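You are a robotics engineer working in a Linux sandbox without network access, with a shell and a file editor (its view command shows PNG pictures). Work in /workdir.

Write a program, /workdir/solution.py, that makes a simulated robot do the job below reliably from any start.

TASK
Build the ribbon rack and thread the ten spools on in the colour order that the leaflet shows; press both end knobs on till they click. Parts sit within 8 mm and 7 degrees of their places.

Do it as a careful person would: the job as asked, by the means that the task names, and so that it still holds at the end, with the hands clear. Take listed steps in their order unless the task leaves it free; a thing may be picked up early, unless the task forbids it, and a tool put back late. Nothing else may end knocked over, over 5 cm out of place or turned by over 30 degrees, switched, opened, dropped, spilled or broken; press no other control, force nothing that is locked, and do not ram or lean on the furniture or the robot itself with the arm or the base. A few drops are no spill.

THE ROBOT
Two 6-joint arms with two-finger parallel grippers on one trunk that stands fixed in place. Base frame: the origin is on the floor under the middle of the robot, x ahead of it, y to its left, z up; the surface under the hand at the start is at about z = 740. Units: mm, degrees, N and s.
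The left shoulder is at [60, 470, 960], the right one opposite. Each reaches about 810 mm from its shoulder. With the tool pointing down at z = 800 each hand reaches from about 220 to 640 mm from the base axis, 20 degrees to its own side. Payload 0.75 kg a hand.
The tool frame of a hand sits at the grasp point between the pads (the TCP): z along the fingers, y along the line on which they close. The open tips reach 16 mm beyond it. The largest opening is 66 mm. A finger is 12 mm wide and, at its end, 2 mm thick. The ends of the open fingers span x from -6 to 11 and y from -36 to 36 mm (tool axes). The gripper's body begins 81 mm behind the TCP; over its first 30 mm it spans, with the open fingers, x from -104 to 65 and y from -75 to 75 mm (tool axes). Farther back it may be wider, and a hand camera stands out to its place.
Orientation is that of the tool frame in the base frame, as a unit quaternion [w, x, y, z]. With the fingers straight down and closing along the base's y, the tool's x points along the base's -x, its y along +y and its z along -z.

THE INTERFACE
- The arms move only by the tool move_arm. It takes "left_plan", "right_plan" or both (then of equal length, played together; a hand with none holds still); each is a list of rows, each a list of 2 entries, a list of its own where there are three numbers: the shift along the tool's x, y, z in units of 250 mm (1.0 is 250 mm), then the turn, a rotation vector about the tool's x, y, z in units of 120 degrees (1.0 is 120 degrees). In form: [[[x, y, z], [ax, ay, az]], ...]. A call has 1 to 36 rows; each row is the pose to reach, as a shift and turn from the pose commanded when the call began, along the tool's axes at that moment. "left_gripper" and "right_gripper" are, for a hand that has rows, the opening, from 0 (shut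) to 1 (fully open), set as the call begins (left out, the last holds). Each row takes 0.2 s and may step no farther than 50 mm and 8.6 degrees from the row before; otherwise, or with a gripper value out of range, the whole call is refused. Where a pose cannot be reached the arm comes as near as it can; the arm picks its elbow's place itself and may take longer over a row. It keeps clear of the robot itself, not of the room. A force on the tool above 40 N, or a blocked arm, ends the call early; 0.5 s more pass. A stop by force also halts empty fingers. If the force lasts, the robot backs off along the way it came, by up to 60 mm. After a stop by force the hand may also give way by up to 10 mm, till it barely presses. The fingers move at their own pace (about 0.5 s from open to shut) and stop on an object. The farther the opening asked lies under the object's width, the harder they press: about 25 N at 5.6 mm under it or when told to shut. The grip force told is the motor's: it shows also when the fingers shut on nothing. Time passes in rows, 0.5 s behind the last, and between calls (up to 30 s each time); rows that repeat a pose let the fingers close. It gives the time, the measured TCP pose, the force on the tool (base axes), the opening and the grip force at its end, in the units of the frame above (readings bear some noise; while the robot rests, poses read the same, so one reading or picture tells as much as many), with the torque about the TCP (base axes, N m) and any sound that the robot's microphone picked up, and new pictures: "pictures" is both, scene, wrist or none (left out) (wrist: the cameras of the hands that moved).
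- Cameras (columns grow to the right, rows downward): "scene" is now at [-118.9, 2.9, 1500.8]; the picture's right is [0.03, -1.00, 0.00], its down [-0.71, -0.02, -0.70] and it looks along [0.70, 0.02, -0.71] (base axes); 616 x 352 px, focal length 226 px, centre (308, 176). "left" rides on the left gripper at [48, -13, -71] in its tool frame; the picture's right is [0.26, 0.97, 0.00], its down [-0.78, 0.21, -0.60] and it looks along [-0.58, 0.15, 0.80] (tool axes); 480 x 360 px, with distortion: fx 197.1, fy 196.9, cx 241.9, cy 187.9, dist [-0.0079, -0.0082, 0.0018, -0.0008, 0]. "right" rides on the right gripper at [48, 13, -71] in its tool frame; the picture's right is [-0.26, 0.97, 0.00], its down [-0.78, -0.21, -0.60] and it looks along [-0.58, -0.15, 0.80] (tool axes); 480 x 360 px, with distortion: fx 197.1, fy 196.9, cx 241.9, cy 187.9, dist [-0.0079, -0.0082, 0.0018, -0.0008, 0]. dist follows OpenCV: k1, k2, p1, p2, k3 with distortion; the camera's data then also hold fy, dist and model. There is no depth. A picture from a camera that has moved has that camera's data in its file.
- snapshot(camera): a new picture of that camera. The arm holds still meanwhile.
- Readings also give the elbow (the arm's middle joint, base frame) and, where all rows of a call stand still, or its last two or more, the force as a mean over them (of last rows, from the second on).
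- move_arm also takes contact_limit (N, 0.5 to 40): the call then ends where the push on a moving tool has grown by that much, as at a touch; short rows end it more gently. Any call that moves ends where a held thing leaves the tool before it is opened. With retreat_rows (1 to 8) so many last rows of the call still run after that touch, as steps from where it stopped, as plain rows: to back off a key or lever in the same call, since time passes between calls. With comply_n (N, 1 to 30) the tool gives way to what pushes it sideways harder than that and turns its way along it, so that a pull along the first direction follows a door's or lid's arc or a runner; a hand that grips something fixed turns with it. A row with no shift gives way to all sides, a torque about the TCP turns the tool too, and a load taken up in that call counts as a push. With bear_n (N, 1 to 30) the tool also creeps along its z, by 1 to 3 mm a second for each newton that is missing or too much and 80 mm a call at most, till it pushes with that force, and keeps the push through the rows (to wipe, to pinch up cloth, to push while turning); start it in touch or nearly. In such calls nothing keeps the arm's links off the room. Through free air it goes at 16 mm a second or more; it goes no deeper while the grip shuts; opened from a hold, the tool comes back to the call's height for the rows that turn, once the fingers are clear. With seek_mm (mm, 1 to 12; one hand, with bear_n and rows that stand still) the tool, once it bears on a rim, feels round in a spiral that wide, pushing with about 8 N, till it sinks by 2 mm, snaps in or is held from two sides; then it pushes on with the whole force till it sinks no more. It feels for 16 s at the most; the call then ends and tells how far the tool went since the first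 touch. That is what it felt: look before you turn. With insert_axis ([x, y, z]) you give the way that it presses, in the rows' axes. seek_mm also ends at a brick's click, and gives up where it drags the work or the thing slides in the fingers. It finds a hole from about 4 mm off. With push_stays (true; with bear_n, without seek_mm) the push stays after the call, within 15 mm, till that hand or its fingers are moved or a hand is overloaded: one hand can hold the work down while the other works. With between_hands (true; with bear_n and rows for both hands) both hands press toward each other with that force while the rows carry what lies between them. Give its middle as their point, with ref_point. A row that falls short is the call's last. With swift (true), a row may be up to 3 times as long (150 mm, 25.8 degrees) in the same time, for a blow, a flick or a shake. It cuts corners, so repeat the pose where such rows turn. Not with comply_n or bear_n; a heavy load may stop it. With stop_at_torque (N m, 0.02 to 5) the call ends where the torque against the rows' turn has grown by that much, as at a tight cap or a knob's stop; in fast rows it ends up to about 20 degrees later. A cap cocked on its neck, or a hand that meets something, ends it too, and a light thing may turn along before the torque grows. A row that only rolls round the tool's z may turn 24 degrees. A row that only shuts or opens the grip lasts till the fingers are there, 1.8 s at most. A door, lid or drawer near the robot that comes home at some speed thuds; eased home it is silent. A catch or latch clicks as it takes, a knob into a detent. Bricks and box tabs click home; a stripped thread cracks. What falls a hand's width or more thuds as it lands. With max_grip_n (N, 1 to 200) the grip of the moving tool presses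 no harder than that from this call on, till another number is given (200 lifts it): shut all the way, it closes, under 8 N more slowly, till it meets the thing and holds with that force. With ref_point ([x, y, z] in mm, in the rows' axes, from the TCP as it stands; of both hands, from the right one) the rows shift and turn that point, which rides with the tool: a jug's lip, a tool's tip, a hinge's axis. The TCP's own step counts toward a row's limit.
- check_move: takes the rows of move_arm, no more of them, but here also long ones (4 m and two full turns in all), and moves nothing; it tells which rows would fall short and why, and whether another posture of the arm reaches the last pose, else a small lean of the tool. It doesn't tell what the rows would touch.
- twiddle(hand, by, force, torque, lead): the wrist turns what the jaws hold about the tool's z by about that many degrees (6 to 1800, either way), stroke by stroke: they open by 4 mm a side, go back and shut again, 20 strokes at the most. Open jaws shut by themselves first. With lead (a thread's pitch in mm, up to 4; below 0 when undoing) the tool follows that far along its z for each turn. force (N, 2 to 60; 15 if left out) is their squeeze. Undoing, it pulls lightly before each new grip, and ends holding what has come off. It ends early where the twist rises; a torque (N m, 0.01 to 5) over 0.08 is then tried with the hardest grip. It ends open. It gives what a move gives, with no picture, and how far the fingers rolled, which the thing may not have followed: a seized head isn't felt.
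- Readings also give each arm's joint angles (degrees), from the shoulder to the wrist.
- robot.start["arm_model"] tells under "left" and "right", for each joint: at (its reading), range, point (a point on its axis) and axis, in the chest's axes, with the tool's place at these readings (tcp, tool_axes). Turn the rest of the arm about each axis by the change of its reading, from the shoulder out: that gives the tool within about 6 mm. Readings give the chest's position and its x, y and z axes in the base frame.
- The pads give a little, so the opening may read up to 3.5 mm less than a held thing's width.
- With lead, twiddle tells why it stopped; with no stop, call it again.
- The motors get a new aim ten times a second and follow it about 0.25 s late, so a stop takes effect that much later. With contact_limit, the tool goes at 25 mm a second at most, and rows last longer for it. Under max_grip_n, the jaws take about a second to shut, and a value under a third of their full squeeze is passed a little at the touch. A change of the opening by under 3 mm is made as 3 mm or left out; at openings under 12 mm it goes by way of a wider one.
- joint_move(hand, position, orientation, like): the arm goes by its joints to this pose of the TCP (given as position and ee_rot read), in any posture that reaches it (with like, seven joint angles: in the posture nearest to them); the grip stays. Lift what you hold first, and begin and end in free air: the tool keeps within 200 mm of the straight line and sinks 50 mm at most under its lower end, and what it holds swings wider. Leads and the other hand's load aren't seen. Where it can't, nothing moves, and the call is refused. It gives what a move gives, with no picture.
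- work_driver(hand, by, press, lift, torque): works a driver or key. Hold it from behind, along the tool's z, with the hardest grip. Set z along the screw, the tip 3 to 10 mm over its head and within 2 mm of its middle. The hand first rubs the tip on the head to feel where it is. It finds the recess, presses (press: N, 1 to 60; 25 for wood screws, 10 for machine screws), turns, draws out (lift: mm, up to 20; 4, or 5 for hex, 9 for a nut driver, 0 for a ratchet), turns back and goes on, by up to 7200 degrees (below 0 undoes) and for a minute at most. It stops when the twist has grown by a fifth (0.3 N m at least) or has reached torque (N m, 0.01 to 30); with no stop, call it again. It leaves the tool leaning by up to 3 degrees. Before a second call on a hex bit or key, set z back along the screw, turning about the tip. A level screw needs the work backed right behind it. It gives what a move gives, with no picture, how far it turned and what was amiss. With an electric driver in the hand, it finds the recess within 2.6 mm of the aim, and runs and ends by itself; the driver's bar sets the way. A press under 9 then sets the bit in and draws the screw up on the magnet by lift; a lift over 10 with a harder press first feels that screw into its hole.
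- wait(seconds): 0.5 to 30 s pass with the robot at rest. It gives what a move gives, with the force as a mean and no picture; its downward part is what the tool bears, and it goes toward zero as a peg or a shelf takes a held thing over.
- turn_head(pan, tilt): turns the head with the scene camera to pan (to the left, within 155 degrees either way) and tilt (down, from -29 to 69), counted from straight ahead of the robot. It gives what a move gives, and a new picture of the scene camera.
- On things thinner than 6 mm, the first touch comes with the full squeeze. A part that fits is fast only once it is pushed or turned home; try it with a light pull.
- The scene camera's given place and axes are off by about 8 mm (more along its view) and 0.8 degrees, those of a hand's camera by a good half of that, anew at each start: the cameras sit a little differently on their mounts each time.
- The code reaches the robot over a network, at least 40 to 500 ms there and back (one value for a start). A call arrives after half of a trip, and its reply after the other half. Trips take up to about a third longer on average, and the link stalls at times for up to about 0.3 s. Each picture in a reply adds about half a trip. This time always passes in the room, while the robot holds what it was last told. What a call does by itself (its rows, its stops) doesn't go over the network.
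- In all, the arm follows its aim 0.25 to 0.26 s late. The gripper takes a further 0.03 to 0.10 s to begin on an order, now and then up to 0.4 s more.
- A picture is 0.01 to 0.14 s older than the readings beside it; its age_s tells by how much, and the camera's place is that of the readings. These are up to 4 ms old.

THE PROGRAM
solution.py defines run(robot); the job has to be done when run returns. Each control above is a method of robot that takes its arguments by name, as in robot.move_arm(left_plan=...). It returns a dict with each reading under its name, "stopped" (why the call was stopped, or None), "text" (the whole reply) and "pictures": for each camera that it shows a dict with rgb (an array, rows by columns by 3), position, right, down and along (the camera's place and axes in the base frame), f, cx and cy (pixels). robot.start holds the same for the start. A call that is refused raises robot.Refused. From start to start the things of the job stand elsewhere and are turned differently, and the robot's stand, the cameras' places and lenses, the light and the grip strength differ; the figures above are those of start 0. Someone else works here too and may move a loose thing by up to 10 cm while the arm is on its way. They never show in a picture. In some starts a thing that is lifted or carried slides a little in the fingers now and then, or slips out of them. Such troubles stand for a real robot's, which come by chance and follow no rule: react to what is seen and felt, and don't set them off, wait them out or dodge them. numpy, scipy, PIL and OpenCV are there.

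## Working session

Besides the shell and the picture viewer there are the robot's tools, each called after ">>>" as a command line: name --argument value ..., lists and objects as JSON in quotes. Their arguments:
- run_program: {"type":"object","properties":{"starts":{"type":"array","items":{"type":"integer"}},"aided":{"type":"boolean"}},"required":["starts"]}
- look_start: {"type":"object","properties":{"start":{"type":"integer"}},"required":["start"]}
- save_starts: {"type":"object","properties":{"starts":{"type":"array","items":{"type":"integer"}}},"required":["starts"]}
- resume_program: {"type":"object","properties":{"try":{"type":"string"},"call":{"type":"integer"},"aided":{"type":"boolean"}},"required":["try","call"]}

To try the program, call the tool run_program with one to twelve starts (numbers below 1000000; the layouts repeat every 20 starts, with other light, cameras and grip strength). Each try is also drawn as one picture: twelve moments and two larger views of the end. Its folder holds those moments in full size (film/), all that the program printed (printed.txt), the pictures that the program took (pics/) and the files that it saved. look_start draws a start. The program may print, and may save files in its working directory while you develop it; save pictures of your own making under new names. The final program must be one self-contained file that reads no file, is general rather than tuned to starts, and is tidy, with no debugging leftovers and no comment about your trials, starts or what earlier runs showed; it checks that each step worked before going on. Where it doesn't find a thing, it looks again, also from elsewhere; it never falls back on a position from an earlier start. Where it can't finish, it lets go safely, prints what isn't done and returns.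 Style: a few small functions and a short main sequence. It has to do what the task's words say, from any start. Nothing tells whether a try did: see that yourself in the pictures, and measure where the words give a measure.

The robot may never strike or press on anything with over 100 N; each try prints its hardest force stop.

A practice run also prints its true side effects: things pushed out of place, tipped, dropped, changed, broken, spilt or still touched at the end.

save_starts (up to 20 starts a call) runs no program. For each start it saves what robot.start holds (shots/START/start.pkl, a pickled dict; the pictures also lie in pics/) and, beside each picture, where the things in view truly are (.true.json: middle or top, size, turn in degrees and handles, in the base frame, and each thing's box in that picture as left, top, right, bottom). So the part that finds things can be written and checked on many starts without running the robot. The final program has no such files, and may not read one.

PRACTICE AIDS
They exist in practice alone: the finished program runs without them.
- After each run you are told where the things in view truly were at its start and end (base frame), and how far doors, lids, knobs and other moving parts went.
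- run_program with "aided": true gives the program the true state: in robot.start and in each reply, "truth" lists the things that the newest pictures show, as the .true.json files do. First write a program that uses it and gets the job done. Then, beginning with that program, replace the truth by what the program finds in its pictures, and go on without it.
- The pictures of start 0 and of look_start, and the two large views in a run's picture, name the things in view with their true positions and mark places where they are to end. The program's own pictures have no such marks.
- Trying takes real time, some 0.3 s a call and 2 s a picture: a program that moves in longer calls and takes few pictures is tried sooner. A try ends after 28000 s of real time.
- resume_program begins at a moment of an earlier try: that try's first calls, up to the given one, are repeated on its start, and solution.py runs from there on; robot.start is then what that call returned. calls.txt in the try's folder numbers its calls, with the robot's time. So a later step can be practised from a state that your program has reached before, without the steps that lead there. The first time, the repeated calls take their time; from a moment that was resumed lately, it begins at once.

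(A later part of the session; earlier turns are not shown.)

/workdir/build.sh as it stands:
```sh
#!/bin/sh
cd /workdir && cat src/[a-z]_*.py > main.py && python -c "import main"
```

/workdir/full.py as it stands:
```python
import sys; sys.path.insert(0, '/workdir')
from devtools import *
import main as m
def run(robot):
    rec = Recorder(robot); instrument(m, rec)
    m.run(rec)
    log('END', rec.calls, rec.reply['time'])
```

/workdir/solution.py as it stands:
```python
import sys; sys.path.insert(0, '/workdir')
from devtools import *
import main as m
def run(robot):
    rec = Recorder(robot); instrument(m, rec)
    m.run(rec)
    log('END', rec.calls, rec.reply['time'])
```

```bash
cd /workdir && cat src/c_vision.py devtools.py show.sh
```

```text
# ---------------------------------------------------------------- pictures

def tint(rgb):
    """Colours as log(red / green), log(blue / green) and log brightness."""
    level = np.log(rgb + 6)
    return np.stack([level[..., 0] - level[..., 1], level[..., 2] - level[..., 1], level.mean(-1)], -1)


def likeness(tints, paint):
    """How well tints suit a paint, from 0 to 1. Darkness counts less, since it may be shade."""
    off = (tints - PAINT_MEAN[paint]) / PAINT_SPREAD[paint]
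    off[..., 2] *= np.where(off[..., 2] < 0, .6, 1)
    return np.exp(-(off ** 2).sum(-1) / 3)


def camera_pose(shot):
    T = np.eye(4)
    T[:3, :3] = Rotation.from_matrix(np.transpose([shot["right"], shot["down"], shot["along"]])).as_matrix()
    T[:3, 3] = shot["position"]
    return T


class Picture:
    """One picture with its lens. `camera` is a frame, which carries the camera's colour cast."""
    STEP = 3

    def __init__(self, shot, camera):
        self.camera, self.rgb = camera, shot["rgb"].astype(np.float32)
        self.size = np.array(self.rgb.shape[1::-1])
        self.focal = np.array([shot["f"], shot.get("fy", shot["f"])])
        self.centre = np.array([shot["cx"], shot["cy"]]) - .5
        self.dist = np.array(shot.get("dist", np.zeros(5)), float)
        self.pose, self.cast = camera.pose, getattr(camera, "cast", None)
        if self.cast is None:
            tints = self.coarse()[1].reshape(-1, 3)
            self.cast = np.median(tints[tints[:, 2] > np.median(tints[:, 2]) - .3], axis=0) - (.02, -.02, .25)

    def project(self, points):
        """The pixels of world points; those behind the camera fall outside the picture."""
        seen = (points - self.pose[:3, 3]) @ self.pose[:3, :3]
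        x, y = np.moveaxis(np.clip(seen[..., :2] / np.maximum(seen[..., 2:], 1e-6), -2, 2), -1, 0)
        k1, k2, p1, p2, k3 = self.dist
        r = np.minimum(x * x + y * y, 3)
        radial = 1 + r * (k1 + r * (k2 + r * k3))
        return self.centre + self.focal * np.stack([x * radial + 2 * p1 * x * y + p2 * (r + 2 * x * x),
                                                    y * radial + 2 * p2 * x * y + p1 * (r + 2 * y * y)], -1)

    def inside(self, pixels, border=3):
        return ((pixels > border) & (pixels < self.size - 1 - border)).all(-1)

    def colours(self, pixels):
        if not pixels.size:
            return np.zeros(pixels.shape[:2] + (3,))
        return cv2.remap(self.rgb, pixels.astype(np.float32), None, cv2.INTER_LINEAR,
                         borderMode=cv2.BORDER_REPLICATE)

    def coarse(self):
        """A thinned grid of pixels: their rays in the world and their tints."""
        pixels = np.stack(np.meshgrid(*[np.arange(1., n, self.STEP) for n in self.size]), -1)
        flat = cv2.undistortPoints(((pixels - self.centre) / self.focal).reshape(-1, 1, 2), np.eye(3), self.dist)
        rays = unit(np.c_[flat[:, 0], np.ones(len(flat))]) @ self.pose[:3, :3].T
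        return rays, tint(cv2.blur(self.rgb, (self.STEP, self.STEP))[1::self.STEP, 1::self.STEP])

    def balance(self, bodies):
        """Takes the colour cast from the mat, where enough of it shows."""
        rays, tints = self.coarse()
        paint = render(bodies, self.pose[:3, 3], rays[::7])[1]
        mat = tints.reshape(-1, 3)[::7][paint == PAINT["mat"]]
        if len(mat) > 30:
            self.cast = np.median(mat, axis=0) - PAINT_MEAN[PAINT["mat"]]


class Evidence:
    """What a picture says for poses of one body: colours that nothing else explains, and outlines."""

    def __init__(self, picture, body, others):
        self.picture, self.body, picture.pose = picture, body, picture.camera.pose
        rays, tints = picture.coarse()
        tints = tints - picture.cast
        depth, paint, _ = (a.reshape(tints.shape[:2]) for a in render(others, picture.pose[:3, 3], rays))
        explained = np.where(paint == PAINT["any"], .3, likeness(tints, paint))
        self.depth, self.gain = depth, np.zeros((len(PAINTS),) + depth.shape)
        for own in np.unique(body.skin[2]):
            self.gain[own] = cv2.GaussianBlur(likeness(tints, own) - explained, (0, 0), .6)
        smooth = cv2.GaussianBlur(np.log(picture.rgb + 20), (0, 0), .8)
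        slope = cv2.Sobel(smooth, -1, 1, 0) + 1j * cv2.Sobel(smooth, -1, 0, 1)
        grain = (slope ** 2).sum(-1) / ((abs(slope) ** 2).sum(-1) + .05)
        self.grain = cv2.GaussianBlur(grain.real, (0, 0), 1) + 1j * cv2.GaussianBlur(grain.imag, (0, 0), 1)

    def sample(self, points):
        """Pixels of points, their cells in the thinned grid, and whether they are in sight."""
        exact = self.picture.project(points)
        pixels = np.clip(exact, 0, self.picture.size - 2)
        cells = tuple(np.moveaxis((pixels[..., ::-1] + .5) // Picture.STEP, -1, 0).astype(int))
        near = norm(points - self.picture.pose[:3, 3], axis=-1) < self.depth[cells] + 10
        return pixels, cells, near & self.picture.inside(exact)

    def colour(self, poses, every=1):
        """The gain in colour and the area in sight, both as shares of the area that faces the camera."""
        points, normals, paints = (column[::every] for column in self.body.skin)
        points = placed(poses, points)
        area = np.maximum(np.sum((self.picture.pose[:3, 3] - points) @ poses[:, :3, :3] * normals, -1), 0)
        area /= area.sum(-1, keepdims=True) + 1e-9
        _, cells, seen = self.sample(points)
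        return (area * seen * self.gain[(paints,) + cells]).sum(-1), (area * seen).sum(-1)

    def outline(self, poses, every=1):
        """How well the picture's edges run along those of the body, from -1 to 1."""
        eye = placed(inv(poses[0]), self.picture.pose[None, :3, 3])[0]
        points, tangents = (np.vstack(a) for a in zip(*[shape.edges(eye) for shape in self.body.model]))
        some = np.linspace(0, len(points) - 1, 140 // every).astype(int)
        pixels, _, seen = self.sample(placed(poses, points[some]))
        run = unit(self.picture.project(placed(poses, points[some] + tangents[some] / 10)) - pixels) @ (1, 1j)
        grain = self.grain[tuple(np.moveaxis(pixels[..., ::-1] + .5, -1, 0).astype(int))]
        return (-(grain * run.conj() ** 2).real * seen).mean(-1)


def merit(evidences, poses, every=1):
    """What several pictures say for each pose, by the part of the body that they show."""
    total, sight = 0, .7
    for evidence in evidences:
        gain, seen = evidence.colour(poses, every)
        total, sight = total + gain + evidence.outline(poses, every), sight + seen
    return total / sight


def climb(score, cov, count=200, rounds=9):
    """The step that scores best within a Gaussian doubt, by the cross-entropy method."""
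    values, vectors = np.linalg.eigh(cov)
    scale = vectors * np.sqrt(np.maximum(values, 0))
    mean, shape = np.zeros(len(cov)), 1.5 * np.eye(len(cov))
    for _ in range(rounds):
        draws = RANDOM.multivariate_normal(mean, shape, count)
        best = draws[np.argsort(.002 * (draws ** 2).sum(1) - score(draws @ scale.T))[:count // 8]]
        mean, shape = best.mean(0), .8 * np.cov(best.T) + .2 * shape
    return scale @ mean


# ---------------------------------------------------------------- fitting edges

class Edges:
    """The samples of model edges that a picture should show, and the picture's edge beside each."""
    CREASED, WEIGHTS = [PAINT["white"], PAINT["wood"]], (2, 2, .35)

    def __init__(self, picture, bodies, wanted):
        self.picture, self.wanted, eye = picture, wanted, picture.pose[:3, 3]
        found = []
        for k, body in enumerate(wanted):
            T = body.pose
            points, tangents = (np.vstack(a) for a in zip(*[s.edges((eye - T[:3, 3]) @ T[:3, :3]) for s in body.shapes]))
            found.append((np.full(len(points), k), points, placed(T, points), tangents @ T[:3, :3].T))
        owner, local, points, tangents = (np.concatenate(column) for column in zip(*found))
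        rays = unit(points - eye)
        across = np.cross(rays, tangents)
        keep = picture.inside(picture.project(points), 5) & (norm(across, axis=1) > .12)
        owner, local, points, rays, across = owner[keep], local[keep], points[keep], rays[keep], unit(across[keep])
        beside = unit(rays + np.array([-1.4, -.15, .15, 1.4])[:, None, None] * across / picture.focal[0])
        reach, paint, face = (a.reshape(4, -1) for a in render(bodies, eye, beside.reshape(-1, 3)))
        keep = (reach[1:3].max(0) > norm(points - eye, axis=1) - .6) & (paint != PAINT["hand"]).all(0)
        hands = [body for body in bodies if body.shapes[0].paint == PAINT["hand"]]
        for side in (-6, 6):
            keep &= np.isinf(render(hands, eye, unit(rays + side * across / picture.focal[0]))[0])
        keep &= (paint[0] == paint[1]) & (paint[2] == paint[3])
        contrast = norm((PAINT_MEAN[paint[0]] - PAINT_MEAN[paint[3]]) * self.WEIGHTS, axis=1) > .15
        keep &= np.where(paint[0] == paint[3], (face[0] != face[3]) & np.isin(paint[0], self.CREASED),
                         contrast | (paint[0] * paint[3] == PAINT["any"]))
        self.outward = np.sign(np.minimum(reach[3, keep], 1e4) - np.minimum(reach[0, keep], 1e4)) * (paint[0] != paint[3])[keep]
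        self.owner, self.local, self.paints = owner[keep], local[keep], paint[::3, keep, None]
        self.pixels = picture.project(points[keep])
        self.tolerance = np.maximum(.5 * picture.focal[0] / norm(points[keep] - eye, axis=1), 1)
        run = unit(picture.project(points[keep] + np.cross(across[keep], rays[keep]) / 10) - self.pixels)
        self.normals = run[:, ::-1] * (-1, 1)

    def match(self, reach):
        """Looks up to `reach` pixels to each side of each sample for an edge between the right colours."""
        offsets = np.arange(-21, 22) / 2
        line = self.pixels[:, None] + offsets[:, None] * self.normals[:, None]
        run = self.normals[:, None, ::-1] * (1, -1)
        rgb = np.mean([self.picture.colours(line + k * run) for k in (-.8, 0, .8)], axis=0)
        tints, offsets = tint(rgb) - self.picture.cast, offsets[4:-4]
        steep = norm(rgb[:, 6:-2] - rgb[:, 2:-6], axis=2)
        before, after = self.paints
        change = tints[:, 8:] - tints[:, :-8]
        due = unit((PAINT_MEAN[after] - PAINT_MEAN[before]) * self.WEIGHTS)
        known = (before != after) & (before * after != 0)
        fit = np.where(known, np.maximum((unit(change * self.WEIGHTS) * due).sum(2), 0), 1)
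        fit *= np.tanh(norm(change * (2, 2, 1), axis=2) / .4) * np.exp(-.5 * (offsets / reach[:, None]) ** 2)
        fit *= (.25 + likeness(tints[:, :-8], before)) * (.25 + likeness(tints[:, 8:], after))
        peaks = (steep[:, 1:-1] >= steep[:, :-2]) & (steep[:, 1:-1] > np.maximum(steep[:, 2:], 6))
        fit = fit[:, 1:-1] * peaks * (abs(offsets[1:-1]) <= reach[:, None])
        rows, best = np.arange(len(fit)), fit.argmax(1)
        left, top, right = (steep[rows, best + k] for k in range(3))
        shift = offsets[best + 1] + np.clip(.25 * (left - right) / np.minimum(left - 2 * top + right, -1e-6), -1, 1)
        self.found = self.pixels + shift[:, None] * self.normals
        self.weights = np.where(fit[rows, best] > .08, np.minimum(fit[rows, best], 1), 0)

    def linear(self, k, body):
        """For one body's samples: which they are, their pixels per world twist, and how far off each lies."""
        own = np.flatnonzero(self.owner == k)
        points = placed(body.pose, self.local[own])
        pixels = self.picture.project(points + np.vstack([np.zeros(3), .01 * np.eye(3)])[:, None])
        slope = 100 * ((pixels[1:] - pixels[0]) * self.normals[own]).sum(-1).T
        return own, np.c_[slope, np.cross(points, slope)], ((self.found[own] - pixels[0]) * self.normals[own]).sum(1)


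class Fit:
    """One update of the filter by one picture. `agreement` tells for each body how many of its edge
    samples were due in the picture and which share of them was found."""

    def __init__(self, belief, picture):
        self.belief, self.picture, self.before = belief, picture, belief.save()
        self.state, self.cov, self.agreement = np.zeros(len(belief.cov)), belief.cov.copy(), {}

    def move(self, state):
        self.belief.restore(self.before)
        self.belief.correct(state)
        self.state, self.picture.pose = state, self.picture.camera.pose

    def doubt(self, body):
        """How many pixels the body may lie from where it is drawn."""
        points = placed(body.pose, body.skin[0][::5])
        points = points[self.picture.inside(self.picture.project(points), -20)]
        J = self.belief.jacobian(body) - self.belief.jacobian(self.picture.camera)
        moves = np.dstack([np.zeros((len(points), 1, 1)) + np.eye(3), np.cross(points[:, None], np.eye(3))])
        mm = np.sqrt(np.einsum("nij,jk,nik->n", moves, J @ self.cov @ J.T, moves))
        pixels = mm / norm(points - self.picture.pose[:3, 3], axis=1) * self.picture.focal[0]
        return np.median(pixels) if len(points) else 0

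    def search(self, body):
        """Brings a body near its place in the picture, from wherever the doubt allows."""
        others = [other for other in self.belief.bodies() if not other.rides_on(body)]
        evidence = Evidence(self.picture, body, others)
        J = self.belief.relative(body, self.picture.camera)
        cov = J @ self.cov @ J.T
        step = climb(lambda steps: merit([evidence], body.pose @ stepped(steps)), cov)
        self.move(self.state + self.cov @ J.T @ solve(cov + 1e-6 * np.eye(6), step))

    def solve(self, edges, scale, ignored=()):
        """One Gauss-Newton step toward the matched edges."""
        prior = self.belief.cov
        information, pull = np.zeros_like(prior), np.zeros(len(prior))
        camera = self.belief.jacobian(self.picture.camera)
        for k, body in enumerate(edges.wanted):
            own, rows, miss = edges.linear(k, body)
            weights = edges.weights[own] / (1 + (miss / scale[own]) ** 2) ** 1.5
            if body not in ignored:
                found = (weights > 0) & (abs(miss) < edges.tolerance[own])
                self.agreement[body] = len(own), found.sum() / max(len(own), 1)
            if len(own) > 5 and body not in ignored:
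                weights *= 4 / (1 + weights.sum() / 50)
                J = self.belief.jacobian(body) - camera
                swell = weights * edges.outward[own]  # blur may widen or narrow the whole outline
                weighted = rows.T * weights - np.outer(rows.T @ swell, swell) / (swell @ edges.outward[own] + 10)
                information += J.T @ weighted @ rows @ J
                pull += J.T @ weighted @ miss
        cov = solve(np.eye(len(prior)) + prior @ information, prior)
        self.cov = (cov + cov.T) / 2
        self.move(self.cov @ (pull + information @ self.state))

    def refine(self, wanted):
        """Fits some bodies by their edges. Those that the picture doesn't bear out are left as they were."""
        doubts = np.clip([2.5 * self.doubt(body) for body in wanted], 3, 8)
        for share in (1, .6, .3):
            edges = Edges(self.picture, self.belief.bodies(), wanted)
            reach = np.maximum(share * doubts, 2)[edges.owner]
            edges.match(reach)
            for sharpness in (2, 3, 4):
                self.solve(edges, reach / sharpness)
        self.solve(edges, reach / 3, [body for body in wanted if self.agreement[body][1] < .4])

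    def run(self, kit, parts):
        """Works out the update and leaves the belief as it was."""
        self.searched = self.doubt(kit) > 4
        if self.searched:
            self.search(kit)
            self.picture.balance(self.belief.bodies())
            self.refine([kit, parts[0]])
        for part in parts:
            if self.doubt(part) > 5:
                self.search(part)
        self.refine([kit] + parts)
        self.judge()
        self.result = self.state
        self.move(0 * self.state)
        return self

    def apply(self):
        self.move(self.result)
        self.belief.cov = self.cov
        return self

    def tally(self, part):
        """How many samples were due, and how many were found, on a part and on all that rides on it."""
        return sum(np.array([count, count * share]) for body, (count, share) in self.agreement.items() if body.rides_on(part))

    def judge(self):
        """Sorts the bodies that should show clearly into those that are there and those that are not."""
        bodies = self.belief.bodies()
        rays, tints = self.picture.coarse()
        _, paint, face = render(bodies, self.picture.pose[:3, 3], rays)
        alike = likeness(tints.reshape(-1, 3) - self.picture.cast, paint)
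        self.present, self.absent, self.colour = set(), set(), {}
        for body, (count, share) in self.agreement.items():
            cells = (face // 100 == bodies.index(body)) & (paint != PAINT["any"])
            if count >= 15 and cells.sum() >= 10:
                self.colour[body] = colour = alike[cells].mean()
                if share >= .4 and colour > .35:
                    self.present.add(body)
                elif share < .3 or colour < .25:
                    self.absent.add(body)
"""Development helpers: recording, overlays, replay, checkpoints."""
import sys, os, pickle, time, glob, traceback, copy
import numpy as np, cv2
np.set_printoptions(suppress=True, precision=2, linewidth=200)
import re
STD = re.compile(r'^(time|left_|right_|chest|head pan|left joints allow|right joints allow)')
def notes(r): return ' | '.join(l for l in r.get('text', '').split('\n') if not STD.match(l) and not l.startswith('stops so far'))
def pack(r):
    r = dict(r); r['pictures'] = {k: dict(p, rgb=cv2.imencode('.png', p['rgb'])[1]) for k, p in r.get('pictures', {}).items()}
    return r
def unpack(r):
    r = dict(r); r['pictures'] = {k: dict(p, rgb=cv2.imdecode(p['rgb'], 1)) for k, p in r.get('pictures', {}).items()}
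    return r
class Recorder:
    def __init__(s, robot, first=0):
        s.robot, s.start, s.Refused, s.calls = robot, robot.start, robot.Refused, first
        s.file = open('replies.pkl', 'wb'); pickle.dump(('start', {}, pack(robot.start)), s.file); s.reply = robot.start
    def __getattr__(s, name):
        f = getattr(s.robot, name)
        def call(**kw):
            try: r = f(**kw)
            except s.Refused as e:
                print('REFUSED', name, e); raise
            s.calls += 1; s.reply = r
            pickle.dump((name, kw, pack(r)), s.file); s.file.flush()
            if name != 'snapshot' and (notes(r) or r.get('stopped')): log(f'  [{s.calls}] {name}', {k: v for k, v in kw.items() if 'plan' not in k}, r.get('stopped'), '::', notes(r)[:400])
            return r
        return call
def records(folder):
    f = open(folder + '/replies.pkl', 'rb'); out = []
    while True:
        try: out.append(pickle.load(f))
        except Exception: return out
def overlay(m, fit, name, s=2):
    p = fit.picture
    im = cv2.resize(p.rgb.astype(np.uint8)[..., ::-1], None, fx=s, fy=s, interpolation=cv2.INTER_CUBIC)
    try:
        e = m.Edges(p, fit.belief.bodies(), list(fit.agreement)); e.match(np.full(len(e.owner), 2.))
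        good = (e.weights > 0) & (np.linalg.norm(e.found - e.pixels, axis=1) < e.tolerance)
        for u, g in zip(e.pixels, good):
            cv2.circle(im, tuple(np.round(((u + .5) * s - .5) * 16).astype(int)), 14, (0, 255, 0) if g else (0, 0, 255), -1, cv2.LINE_AA, 4)
    except Exception as ex: print('overlay', ex)
    if 'head' not in p.camera.name: im = cv2.rotate(im, cv2.ROTATE_180)
    cv2.imwrite(name, im, [cv2.IMWRITE_JPEG_QUALITY, 88])
def brief(fit):
    return ' '.join(f'{b.name.split()[0]}:{n}/{a:.2f}/{fit.colour.get(b, -1):.2f}{"" if b in fit.present else "!" if b in fit.absent else "?"}' for b, (n, a) in fit.agreement.items() if b in fit.absent or b.name == 'kit' or b in FOCUS or 'hand' in getattr(b.parent, 'name', ''))
FOCUS = []

def instrument(m, rec):
    """Logs looks, failures and lags of a run."""
    os.makedirs('ov', exist_ok=True); os.makedirs('ck', exist_ok=True); lags = []
    observe = m.Bench.observe
    def obs(self, shot, camera):
        t = time.time(); fit = observe(self, shot, camera)
        log(f'[{rec.calls}] {camera.name} {time.time()-t:.1f}s', brief(fit)); overlay(m, fit, f'ov/{rec.calls:03d}.jpg')
        for arm in self.arms:
            if arm.held: log('    held', arm.held.local[:3, 3].round(1), arm.held.local[:3, 1].round(3) * 57.3, 'base', m.gap(self.base.local, np.eye(4))[[0,1,5]].round(1), 'upr', m.gap(self.upright.local, np.eye(4))[[1,3]].round(1))
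        checkpoint(self, 'ck/%03d' % rec.calls)
        return fit
    m.Bench.observe = obs
    follow = m.Arm.follow
    def fol(self, path, *a, **kw):
        before = self.angles; ok = follow(self, path, *a, **kw)
        lags.append((self.side, before, self.aim, self.command, self.angles, self.direction.copy(), self.moved.copy(), ok, len(path)))
        pickle.dump(lags, open('lags.pkl', 'wb'))
        log(f'   [{rec.calls}] {self.side[0]} n{len(path)} miss', (self.pose_at(self.angles)[:3, 3] - self.pose_at(self.aim)[:3, 3]).round(1), 'q', self.angles.round(), 'F', self.force, 'open', self.opening)
        return ok
    m.Arm.follow = fol
    pick = m.pick
    def pk(bench, part, *a, **k):
        FOCUS[:] = [part]; log('== pick', part.name); return pick(bench, part, *a, **k)
    m.pick = pk
    advance = m.advance
    def adv(arm, seat, end, *a, **k):
        r = advance(arm, seat, end, *a, **k)
        T = np.linalg.inv(seat.pose()) @ seat.part.pose @ np.linalg.inv(seat.stance())
        log(f'  advance to {end - seat.depth:.0f}: at {seat.error()[0] - seat.depth:.1f}', np.delete((T @ (*seat.lead, 1))[:3] - seat.lead, abs(seat.way).argmax()).round(1), 'tilt', m.gap(T, np.eye(4))[3:].round(1), 'F', arm.force, '' if r else 'BLOCKED')
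        return r
    m.advance = adv
    def wrap(owner, name, before=None, after=None):
        f = getattr(owner, name)
        def g(*a, **k):
            n, t = rec.calls, time.time()
            if before: before(*a, **k)
            try: r = f(*a, **k)
            except m.Failure as e:
                if not getattr(e, 'told', 0): e.told = 1; log(f'!! [{rec.calls}] FAILURE in {name}: {e} @', [x.name for x in traceback.extract_tb(e.__traceback__) if x.name not in ('g', 'fol', 'adv', 'ch', 'pk')])
                raise
            if after: log(f'  [{n}-{rec.calls}] {name}', after(r, *a, **k))
            return r
        setattr(owner, name, g)
    def focus(part, text): FOCUS[:] = [part]; log(text, part.name)
    wrap(m, 'feed', after=lambda r, arm, start, stroke, *a: f'{np.linalg.norm(stroke):.0f}: left {r:.1f}')
    wrap(m, 'borne', after=lambda r, arm, slack: r)
    pair = []
    wrap(m, 'squeeze', lambda *a: pair.__setitem__(slice(None), a), lambda r, a, b: a.arm.snaps)
    wrap(m, 'grasp', after=lambda r, bench, arm, part, *a: (arm.side, arm.opening))
    wrap(m, 'hand_over', lambda bench, giver, goals: log('== hand over', giver.held.name), lambda r, *a: r.side)
    wrap(m, 'put_down', lambda bench, arm: log('== put down', arm.held.name))
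    wrap(m, 'push_home', lambda bench, rod: focus(rod, '== push home'), lambda r, bench, rod: round(m.sticking_out(rod), 1))
    wrap(m.Bench, 'find', lambda bench, part: focus(part, '== find'), lambda r, bench, part: m.gap(part.pose, bench.kit.pose))
    wrap(m.Bench, 'locate', after=lambda r, bench, part, *a: (m.gap(r[0], bench.kit.pose), round(r[1], 2)))
    wrap(m.Bench, 'confirm', lambda bench, part: FOCUS.__setitem__(slice(None), [part]), lambda r, bench, part: (part.name, r, m.gap(part.local, np.eye(4))))
    wrap(m.Poke, 'approach', after=lambda r, poke: (poke.arm.side, round(poke.cost, 1), poke.tool()[:3, 2], poke.offset()))
    wrap(m, 'recover', lambda bench, afresh: log('== recover', afresh)); wrap(m, 'witness', lambda bench, arm: log('== witness')); wrap(m, 'feel', lambda arm, seat: log('== feel'), lambda r, *a: r)
    together = m.together
    def tog(commands):
        r = together(commands); log(f'  [{rec.calls}] together', *[f'F {p.arm.force} at {p.offset().round(1)}' for p in pair]); return r
    m.together = tog
    for name in [n for n in dir(m) if n.startswith('fit_') or n == 'survey']:
        def before(bench, *a, name=name):
            checkpoint(bench, f'step{rec.calls:03d}'); log('#####', name, *[getattr(x, 'name', x) for x in a], 'time', rec.reply['time'])
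        wrap(m, name, before)
    choose = m.choose
    def ch(bench, part, *a, **k):
        t = time.time(); r = choose(bench, part, *a, **k); log(f'  choose {time.time() - t:.1f}s', r[0].side, 'tool z', (part.pose @ r[1])[:3, 2], 'x', (part.pose @ r[1])[:3, 0], 'at', r[1][:3, 3]); return r
    m.choose = ch
def log(*a):
    with open('log.txt', 'a') as f: print(*a, file=f)
def checkpoint(bench, name, **extra):
    rec = bench.robot; pics = bench.pictures
    for o in [bench] + bench.arms: o.robot = None
    bench.pictures = []
    pickle.dump((rec.calls, bench, extra), open(f'{name}.pkl' if '/' in name else f'ck_{name}.pkl', 'wb'))
    bench.pictures = pics
    for o in [bench] + bench.arms: o.robot = rec
    if '/' not in name: log('## checkpoint', name, 'call', rec.calls)
def restore(path, rec=None):
    calls, bench, extra = pickle.load(open('/workdir/runs/' + path, 'rb'))
    if rec: rec.calls = calls
    for o in [bench] + bench.arms: o.robot = rec
    bench.arms[1].other, bench.arms[0].other = bench.arms
    return bench
def refresh(m, bench):
    """Gives the parts of an old checkpoint their present models."""
    k = bench.kit
    new = [(bench.upright, m.make_upright(k)), (bench.tie, m.make_tie(k))] + [(r, m.make_rod(k, (0, 0, 0))) for r in bench.rods] + [(r, m.make_knob(k, (0, 0, 0))) for r in bench.knobs] + [(s, m.make_spool(k, c)) for c, s in bench.spools.items()]
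    new += [(bench.base, m.Part('base', k, np.eye(4), m.base_shapes())), (k, m.Part('kit', None, np.eye(4), m.kit_shapes() + m.base_shapes()))]
    for old, part in new:
        for key, value in vars(part).items():
            if key not in ('parent', 'local', 'name'): setattr(old, key, value)
    for arm in bench.arms: vars(arm).setdefault('snaps', 0); vars(arm).setdefault('dropped', None)
    for knob in bench.knobs: vars(knob).setdefault('snaps', 0)
    k.shapes = m.kit_shapes(); bench.room.shapes = m.room_shapes()
    for arm in bench.arms: arm.tool.shapes = m.hand_shapes(round(arm.opening))
    return bench
def looks(m, run):
    """Yields (call, bench after the look, picture) of a run."""
    folder = glob.glob('/workdir/runs/' + run + '*')[0]; R = records(folder); cks = sorted(glob.glob(folder + '/ck/*.pkl'))
    calls = [int(os.path.basename(c)[:-4]) for c in cks]
    with_pictures = [k for k, r in enumerate(R) if k and r[2]['pictures']]
    first = calls[0] - with_pictures[0]
    for call, ck in zip(calls, cks):
        bench = restore(ck.split('/runs/')[1]); r = unpack(R[call - first][2])
        for arm in bench.arms:
            if arm.side in r['pictures']: yield call, bench, m.Picture(r['pictures'][arm.side], arm.camera)
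#!/bin/sh
# show.sh RUN_startN [from-pattern] [lines]
cd /workdir; sed -n "/${2:-.}/,\$p" runs/$1/log.txt | grep -v "^   \[\|checkpoint${X:+\|$X}" | sed 's/np.float64//g; s/array//g; s/  */ /g' | cut -c1-${W:-160} | head -${3:-80}; grep -A30 Traceback runs/$1/printed.txt | tail -8
```

```bash
cd /workdir && ./build.sh && cp full.py solution.py && cat src/a_shapes.py
```

```text
"""Builds the ribbon rack of the leaflet with two arms.

The kit, its parts and both arms form one tree of frames. A Kalman filter fits the edges of their
models to the hand cameras' pictures, which also calibrates the arms. A planner picks hand and grasp
for each part, and each step is checked in new pictures. Units are mm, degrees and N.
"""
import functools
import itertools

import cv2
import numpy as np
from numpy.linalg import inv, norm, solve
from scipy.linalg import block_diag
from scipy.spatial import ConvexHull
from scipy.spatial.transform import Rotation

# ---------------------------------------------------------------- poses

X, Y, Z = np.eye(3)
RANDOM = np.random.default_rng(0)


def pose(place=(0, 0, 0), turn=(0, 0, 0)):
    """4 x 4 pose(s) from place(s) and rotation vector(s)."""
    place, turn = np.broadcast_arrays(np.asarray(place, float), np.asarray(turn, float))
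    T = np.zeros(place.shape[:-1] + (4, 4))
    matrices = Rotation.from_rotvec(np.radians(turn).reshape(-1, 3)).as_matrix()
    T[..., :3, :3] = matrices.reshape(place.shape + (3,))
    T[..., :3, 3] = place
    T[..., 3, 3] = 1
    return T


def stepped(steps):
    """Pose(s) from shift and turn in one vector."""
    return pose(steps[..., :3], steps[..., 3:])


def turned(axis, angles):
    return pose(turn=np.multiply.outer(angles, axis))


def placed(T, points):
    return np.asarray(points) @ np.swapaxes(T[..., :3, :3], -1, -2) + T[..., None, :3, 3]


def gap(A, B):
    """Shift and turn from B to A, along the axes of B."""
    D = inv(B) @ A
    return np.r_[D[:3, 3], Rotation.from_matrix(D[:3, :3]).as_rotvec(degrees=True)]


def unit(v):
    return v / np.maximum(norm(v, axis=-1, keepdims=True), 1e-9)


def angle(a, b):
    return np.degrees(np.arccos(np.clip(np.sum(unit(a) * unit(b), -1), -1, 1)))


def twists(T):
    """The world twists (6 x 6, mm and rad) of unit shifts and turns along a frame's own axes."""
    R, spin = T[:3, :3], np.radians(T[:3, :3])
    return np.block([[R, np.cross(T[:3, 3], spin.T).T], [np.zeros((3, 3)), spin]])


# ---------------------------------------------------------------- shapes

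# Each paint: mean and spread of log(red / green), log(blue / green) and log brightness.
PAINTS = {
    "any": (0, 0, 0, 9, 9, 9),
    "mat": (.09, .22, 0, .03, .05, .45),
    "wood": (.22, -.29, .1, .06, .09, .55),
    "slot": (.27, -.32, -.3, .06, .09, .5),
    "white": (.02, -.02, .4, .04, .05, .45),
    "hole": (.03, -.03, -.5, .2, .2, .8),
    "steel": (.01, .02, .35, .05, .07, .6),
    "brown": (.28, -.16, -.5, .07, .09, .45),
    "bore": (.28, -.1, -2.1, .15, .15, .6),
    "card": (.03, -.02, .4, .07, .08, .6),
    "hand": (0, 0, -1, .1, .1, .6),
    "red": (.95, .03, -.3, .28, .1, .55),
    "orange": (.54, -.68, 0, .12, .25, .55),
    "yellow": (.13, -.95, .15, .07, .3, .6),
    "green": (-.58, -.53, -.1, .17, .16, .55),
    "teal": (-.75, .04, -.1, .25, .06, .55),
    "blue": (-.38, .55, -.1, .16, .14, .55),
    "purple": (.38, .64, -.1, .12, .15, .55),
    "pink": (.49, .28, .3, .11, .07, .55),
    "grey": (-.02, .04, .2, .045, .05, .45),
    "black": (0, .04, -.75, .06, .07, .45),
}
PAINT = {name: k for k, name in enumerate(PAINTS)}
PAINT_MEAN, PAINT_SPREAD = np.hsplit(np.array(list(PAINTS.values()), float), 2)


class Shape:
    def __init__(self, paint, corners):
        self.paint, self.corners = PAINT[paint], np.array(corners, float)
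        self.middle = (self.corners.min(0) + self.corners.max(0)) / 2
        self.bound = norm(self.corners - self.middle, axis=1).max()


class Block(Shape):
    """A convex polyhedron. Its edges carry a sample every `pitch` mm, or none."""

    def __init__(self, paint, corners, pitch=4):
        super().__init__(paint, corners)
        hull = ConvexHull(self.corners)
        self.planes = np.unique(hull.equations.round(6), axis=0)
        self.points, self.tangents = np.zeros((2, 0, 3))
        for face, others in enumerate(hull.neighbors if pitch else []):
            for k, other in enumerate(others):
                if face < other and hull.equations[face, :3] @ hull.equations[other, :3] < .95:
                    a, b = self.corners[np.delete(hull.simplices[face], k)]
                    count = int(norm(b - a) / pitch) + 1
                    along = (np.arange(count)[:, None] + .5) / count
                    self.points = np.vstack([self.points, a + along * (b - a)])
                    self.tangents = np.vstack([self.tangents, [unit(b - a)] * count])

    def edges(self, eye):
        return self.points, self.tangents

    def hit(self, eye, rays):
        """How far each ray goes to this shape, and which face it meets."""
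        slope = rays @ self.planes[:, :3].T + 1e-12
        reach = -(self.planes[:, :3] @ eye + self.planes[:, 3]) / slope
        entries = np.where(slope < 0, reach, -np.inf)
        enter, leave = entries.max(1), np.where(slope > 0, reach, np.inf).min(1)
        return np.where((enter > 0) & (enter < leave), enter, np.inf), entries.argmax(1)

    def distance(self, points):
        return (points @ self.planes[:, :3].T + self.planes[:, 3]).max(-1)


class Drum(Shape):
    """A cylinder whose axis runs along y."""

    def __init__(self, paint, radius, ends, x=0., z=0.):
        self.radius, self.ends, self.axis = radius, ends, np.array([x, 0, z])
        ring = turned(Y, np.linspace(0, 360, int(12 + radius), endpoint=False))[:, :3, 0]
        super().__init__(paint, np.vstack([self.axis + radius * ring + y * Y for y in ends]))
        self.tangents = np.tile(np.cross(ring, Y), (2, 1))
        self.stations = np.linspace(*ends, int((ends[1] - ends[0]) / 3) + 2)[1:-1, None] * Y

    def edges(self, eye):
        out = (eye - self.axis) * (1, 0, 1)
        lean = min(self.radius / norm(out), 1)
        sides = [unit(out) * lean + np.cross(unit(out), Y) * s * np.sqrt(1 - lean ** 2) for s in (1, -1)]
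        points = np.vstack([self.corners] + [self.axis + self.radius * s + self.stations for s in sides])
        return points, np.vstack([self.tangents, np.tile(Y, (2 * len(self.stations), 1))])

    def hit(self, eye, rays):
        flat, start = rays[:, ::2], (eye - self.axis)[::2]
        square = (flat ** 2).sum(1) + 1e-12
        middle = -(flat @ start) / square
        half = middle ** 2 - (start @ start - self.radius ** 2) / square
        chord = np.sqrt(np.maximum(half, 0))
        caps = np.sort((np.array(self.ends) - eye[1]) / (rays[:, 1:2] + 1e-12), 1)
        enter, leave = np.maximum(middle - chord, caps[:, 0]), np.minimum(middle + chord, caps[:, 1])
        return np.where((half > 0) & (enter > 0) & (enter < leave), enter, np.inf), enter == caps[:, 0]

    def distance(self, points):
        out = norm((points - self.axis)[..., ::2], axis=-1) - self.radius
        return np.maximum(out, np.maximum(self.ends[0] - points[..., 1], points[..., 1] - self.ends[1]))


def box(paint, x, y, z, pitch=4):
    return Block(paint, list(itertools.product(x, y, z)), pitch)


def around(middle, half):
    return middle - half, middle + half


def loft(paint, sections, pitch=None):
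    """A block through rectangles, each given as (z, x range, y range)."""
    return Block(paint, [(x, y, z) for z, xs, ys in sections for x in xs for y in ys], pitch)


# ---------------------------------------------------------------- the kit

# The kit's frame lies on the mat under the middle of the slot; y runs along the rods to their heads.
TABLE_HEIGHT, MAT_THICKNESS = 740, 9
MAT = (-224.8, 134.2), (-351, 212.6)
BASE, BASE_TOP = ((-83.8, 83.8), (-152.9, 34.8)), 27.4
SLOT, SLOT_FLOOR = (around(0, 70.55), around(0, 21.35)), 6.5
SPOOL_RAILS = {-170: (-337, -189.2), -87: (-337, -189.2), -4: (-337, -245), 79: (-337, -245)}
ROD_RESTS = [(x, y) for x in (-133.4, -189.4) for y in (-104.2, -1)]
HOLES, HOLE_HEIGHT, UPRIGHT_HALF = (-43, 43), 69.2, 21
ROD_LENGTH, HEAD_LENGTH, SPOOL_WIDTH, TIE_HALF, KNOB_HALF, KNOB_BORE = 169.7, 19, 20, 3.8, 10, 14

# The leaflet's colours, from the upright outward: on the near rod and on the far rod.
COLOUR_ORDER = [("red", "blue"), ("orange", "purple"), ("yellow", "pink"), ("green", "grey"), ("teal", "black")]

# Where the kit's rails hold each part, which is where it is looked for first.
SPOOL_HOMES = {"green": (-170, -319), "black": (-170, -263), "orange": (-170, -207), "purple": (-87, -319),
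               "teal": (-87, -263), "grey": (-87, -207), "yellow": (-4, -319), "blue": (-4, -263),
               "red": (79, -319), "pink": (79, -263)}
ROD_HOMES = [(-133.4, 21.3, 18), (-189.4, 21.3, 18)]
KNOB_HOMES = [(-150.2, 109.2, 11.9), (-150.2, 172.2, 11.9)]
UPRIGHT_HOME, TIE_HOME = (4.8, 93.2, 0), (4.8, 176, 16)


def kit_shapes():
    shapes = [box("mat", *MAT, (-.1, 0), 6)]
    for side in (1, -1):
        shapes += [box("wood", around(x + side * 18.6, 2.9), y, (0, 5.2)) for x, y in SPOOL_RAILS.items()]
        shapes += [box("wood", around(x + side * 8.85, 3.45), around(y, 4.8), (0, 17.8)) for x, y in ROD_RESTS]
        shapes += [box("wood", around(KNOB_HOMES[0][0] + side * 12.55, 2.85), (86, 195.6), (0, 4)),
                   box("wood", around(TIE_HOME[0], 25), around(TIE_HOME[1] + side * 7.55, 2.95), (0, 7.9))]
    return shapes


def room_shapes():
    """What the hands keep clear of besides the kit: the table, the leaflets and the kits next to this one."""
    return [box("any", (-260, 400), (-900, 700), (-60, -MAT_THICKNESS), None), box("any", *MAT, (-60, 0), None),
            loft("any", [(-9, (155, 330), (-900, 700)), (250, (275, 330), (-900, 700))]),
            box("any", (-180, 160), (290, 700), (-9, 50), None), box("any", (-180, 160), (-900, -420), (-9, 30), None)]


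def within(points, ranges):
    return np.all([(low < points[:, k]) & (points[:, k] < high) for k, (low, high) in enumerate(ranges)], axis=0)


def base_shapes():
    return [box("wood", *BASE, (0, BASE_TOP)), box("slot", *SLOT, around(BASE_TOP, .02))]


def upright_shapes():
    return [box("white", around(0, 69.9), around(0, 20.9), (0, 96.9))] + [
        Drum("hole", 6.2, around(0, 20.92), x, HOLE_HEIGHT) for x in HOLES]


def tie_shapes():
    return [box("white", around(0, 60), around(0, 3.8), around(0, 15.9))] + [
        Drum("hole", 7.3, around(0, 3.82), x) for x in HOLES]


def rod_shapes():
    return [Drum("steel", 5.5, (-167.7, 0)), Drum("brown", 11.1, (0, .8)), Drum("brown", 11.9, (.8, 16.4)),
            Drum("brown", 9.4, (16.4, 19))]


def knob_shapes():
    return [Drum("brown", 11.9, (-7.9, 9.8)), Drum("brown", 9.6, (-10.3, -7.9)), Drum("bore", 7, (7, 9.82))]


def spool_shapes(colour):
    return [Drum(colour, 22.7, around(0, 8.5)), Drum("card", 24, (-10.1, -8.5)), Drum("card", 24, (8.5, 10.1)),
            Drum(colour, 19.9, around(0, 10.12)), Drum("card", 12, around(0, 10.14)),
            Drum("hole", 8.8, around(0, 10.16))]


# A finger's cross-sections in the tool frame, with y counted outward from its pad.
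FINGER = [(16, (-3, 7), (0, 2)), (-20, (-15, 16), (3.7, 17)), (-55, (-29, 28), (7.7, 25)), (-81, (-25, 25), (8.5, 25))]


@functools.cache
def hand_shapes(opening):
    shapes = [box("hand", (-36, 22), around(0, 75), (-110, -81), None),
              box("hand", (-38, 30), around(0, 30), (-225, -110), None),
              box("hand", (-115, -58), around(0, 22), (-148, -88), None),
              box("hand", (40, 66), around(0, 30), (-100, -76), None)]
    for side in (1, -1):
        sections = [(z, x, side * np.add(y, opening / 2)) for z, x, y in FINGER]
        shapes += [loft("hand", sections[:2]), loft("hand", sections[1:])]
    return shapes


def cast(shapes, eye, rays):
    """For each unit ray: how far it goes to the nearest shape, the paint there and a number for the face."""
    reach, paint, face = np.full(len(rays), np.inf), np.zeros(len(rays), int), np.zeros(len(rays), int)
    for shape in shapes:
        toward = shape.middle - eye
        clear = toward @ toward - shape.bound ** 2
        near = np.flatnonzero(rays @ toward > (np.sqrt(clear) if clear > 0 else -np.inf))
        if len(near):
            length, side = shape.hit(eye, rays[near])
            first = length < reach[near]
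            near = near[first]
            reach[near], paint[near], face[near] = length[first], shape.paint, side[first]
    return reach, paint, face


def skin(shapes, pitch):
    """Points on the outside of some shapes, the way that each faces and its paint."""
    corners = np.vstack([shape.corners for shape in shapes])
    low, size = corners.min(0), np.ptp(corners, axis=0)
    counts = np.maximum(np.round(size / pitch), 2)
    grid = np.array(list(itertools.product(*[(np.arange(n) + .5) / n for n in counts]))) * size + low
    found = []
    for axis, side in itertools.product(range(3), (1, -1)):
        outward = side * np.eye(3)[axis]
        eye = low + size / 2 + 1e5 * outward
        rays = unit(grid[grid[:, axis] == grid[0, axis]] - eye)
        reach, paint, _ = cast(shapes, eye, rays)
        met = np.isfinite(reach)
        area = np.prod(np.delete(size / counts, axis))
        found.append((eye + rays[met] * reach[met, None], np.tile(area * outward, (met.sum(), 1)), paint[met]))
    return [np.concatenate(column) for column in zip(*found)]
```

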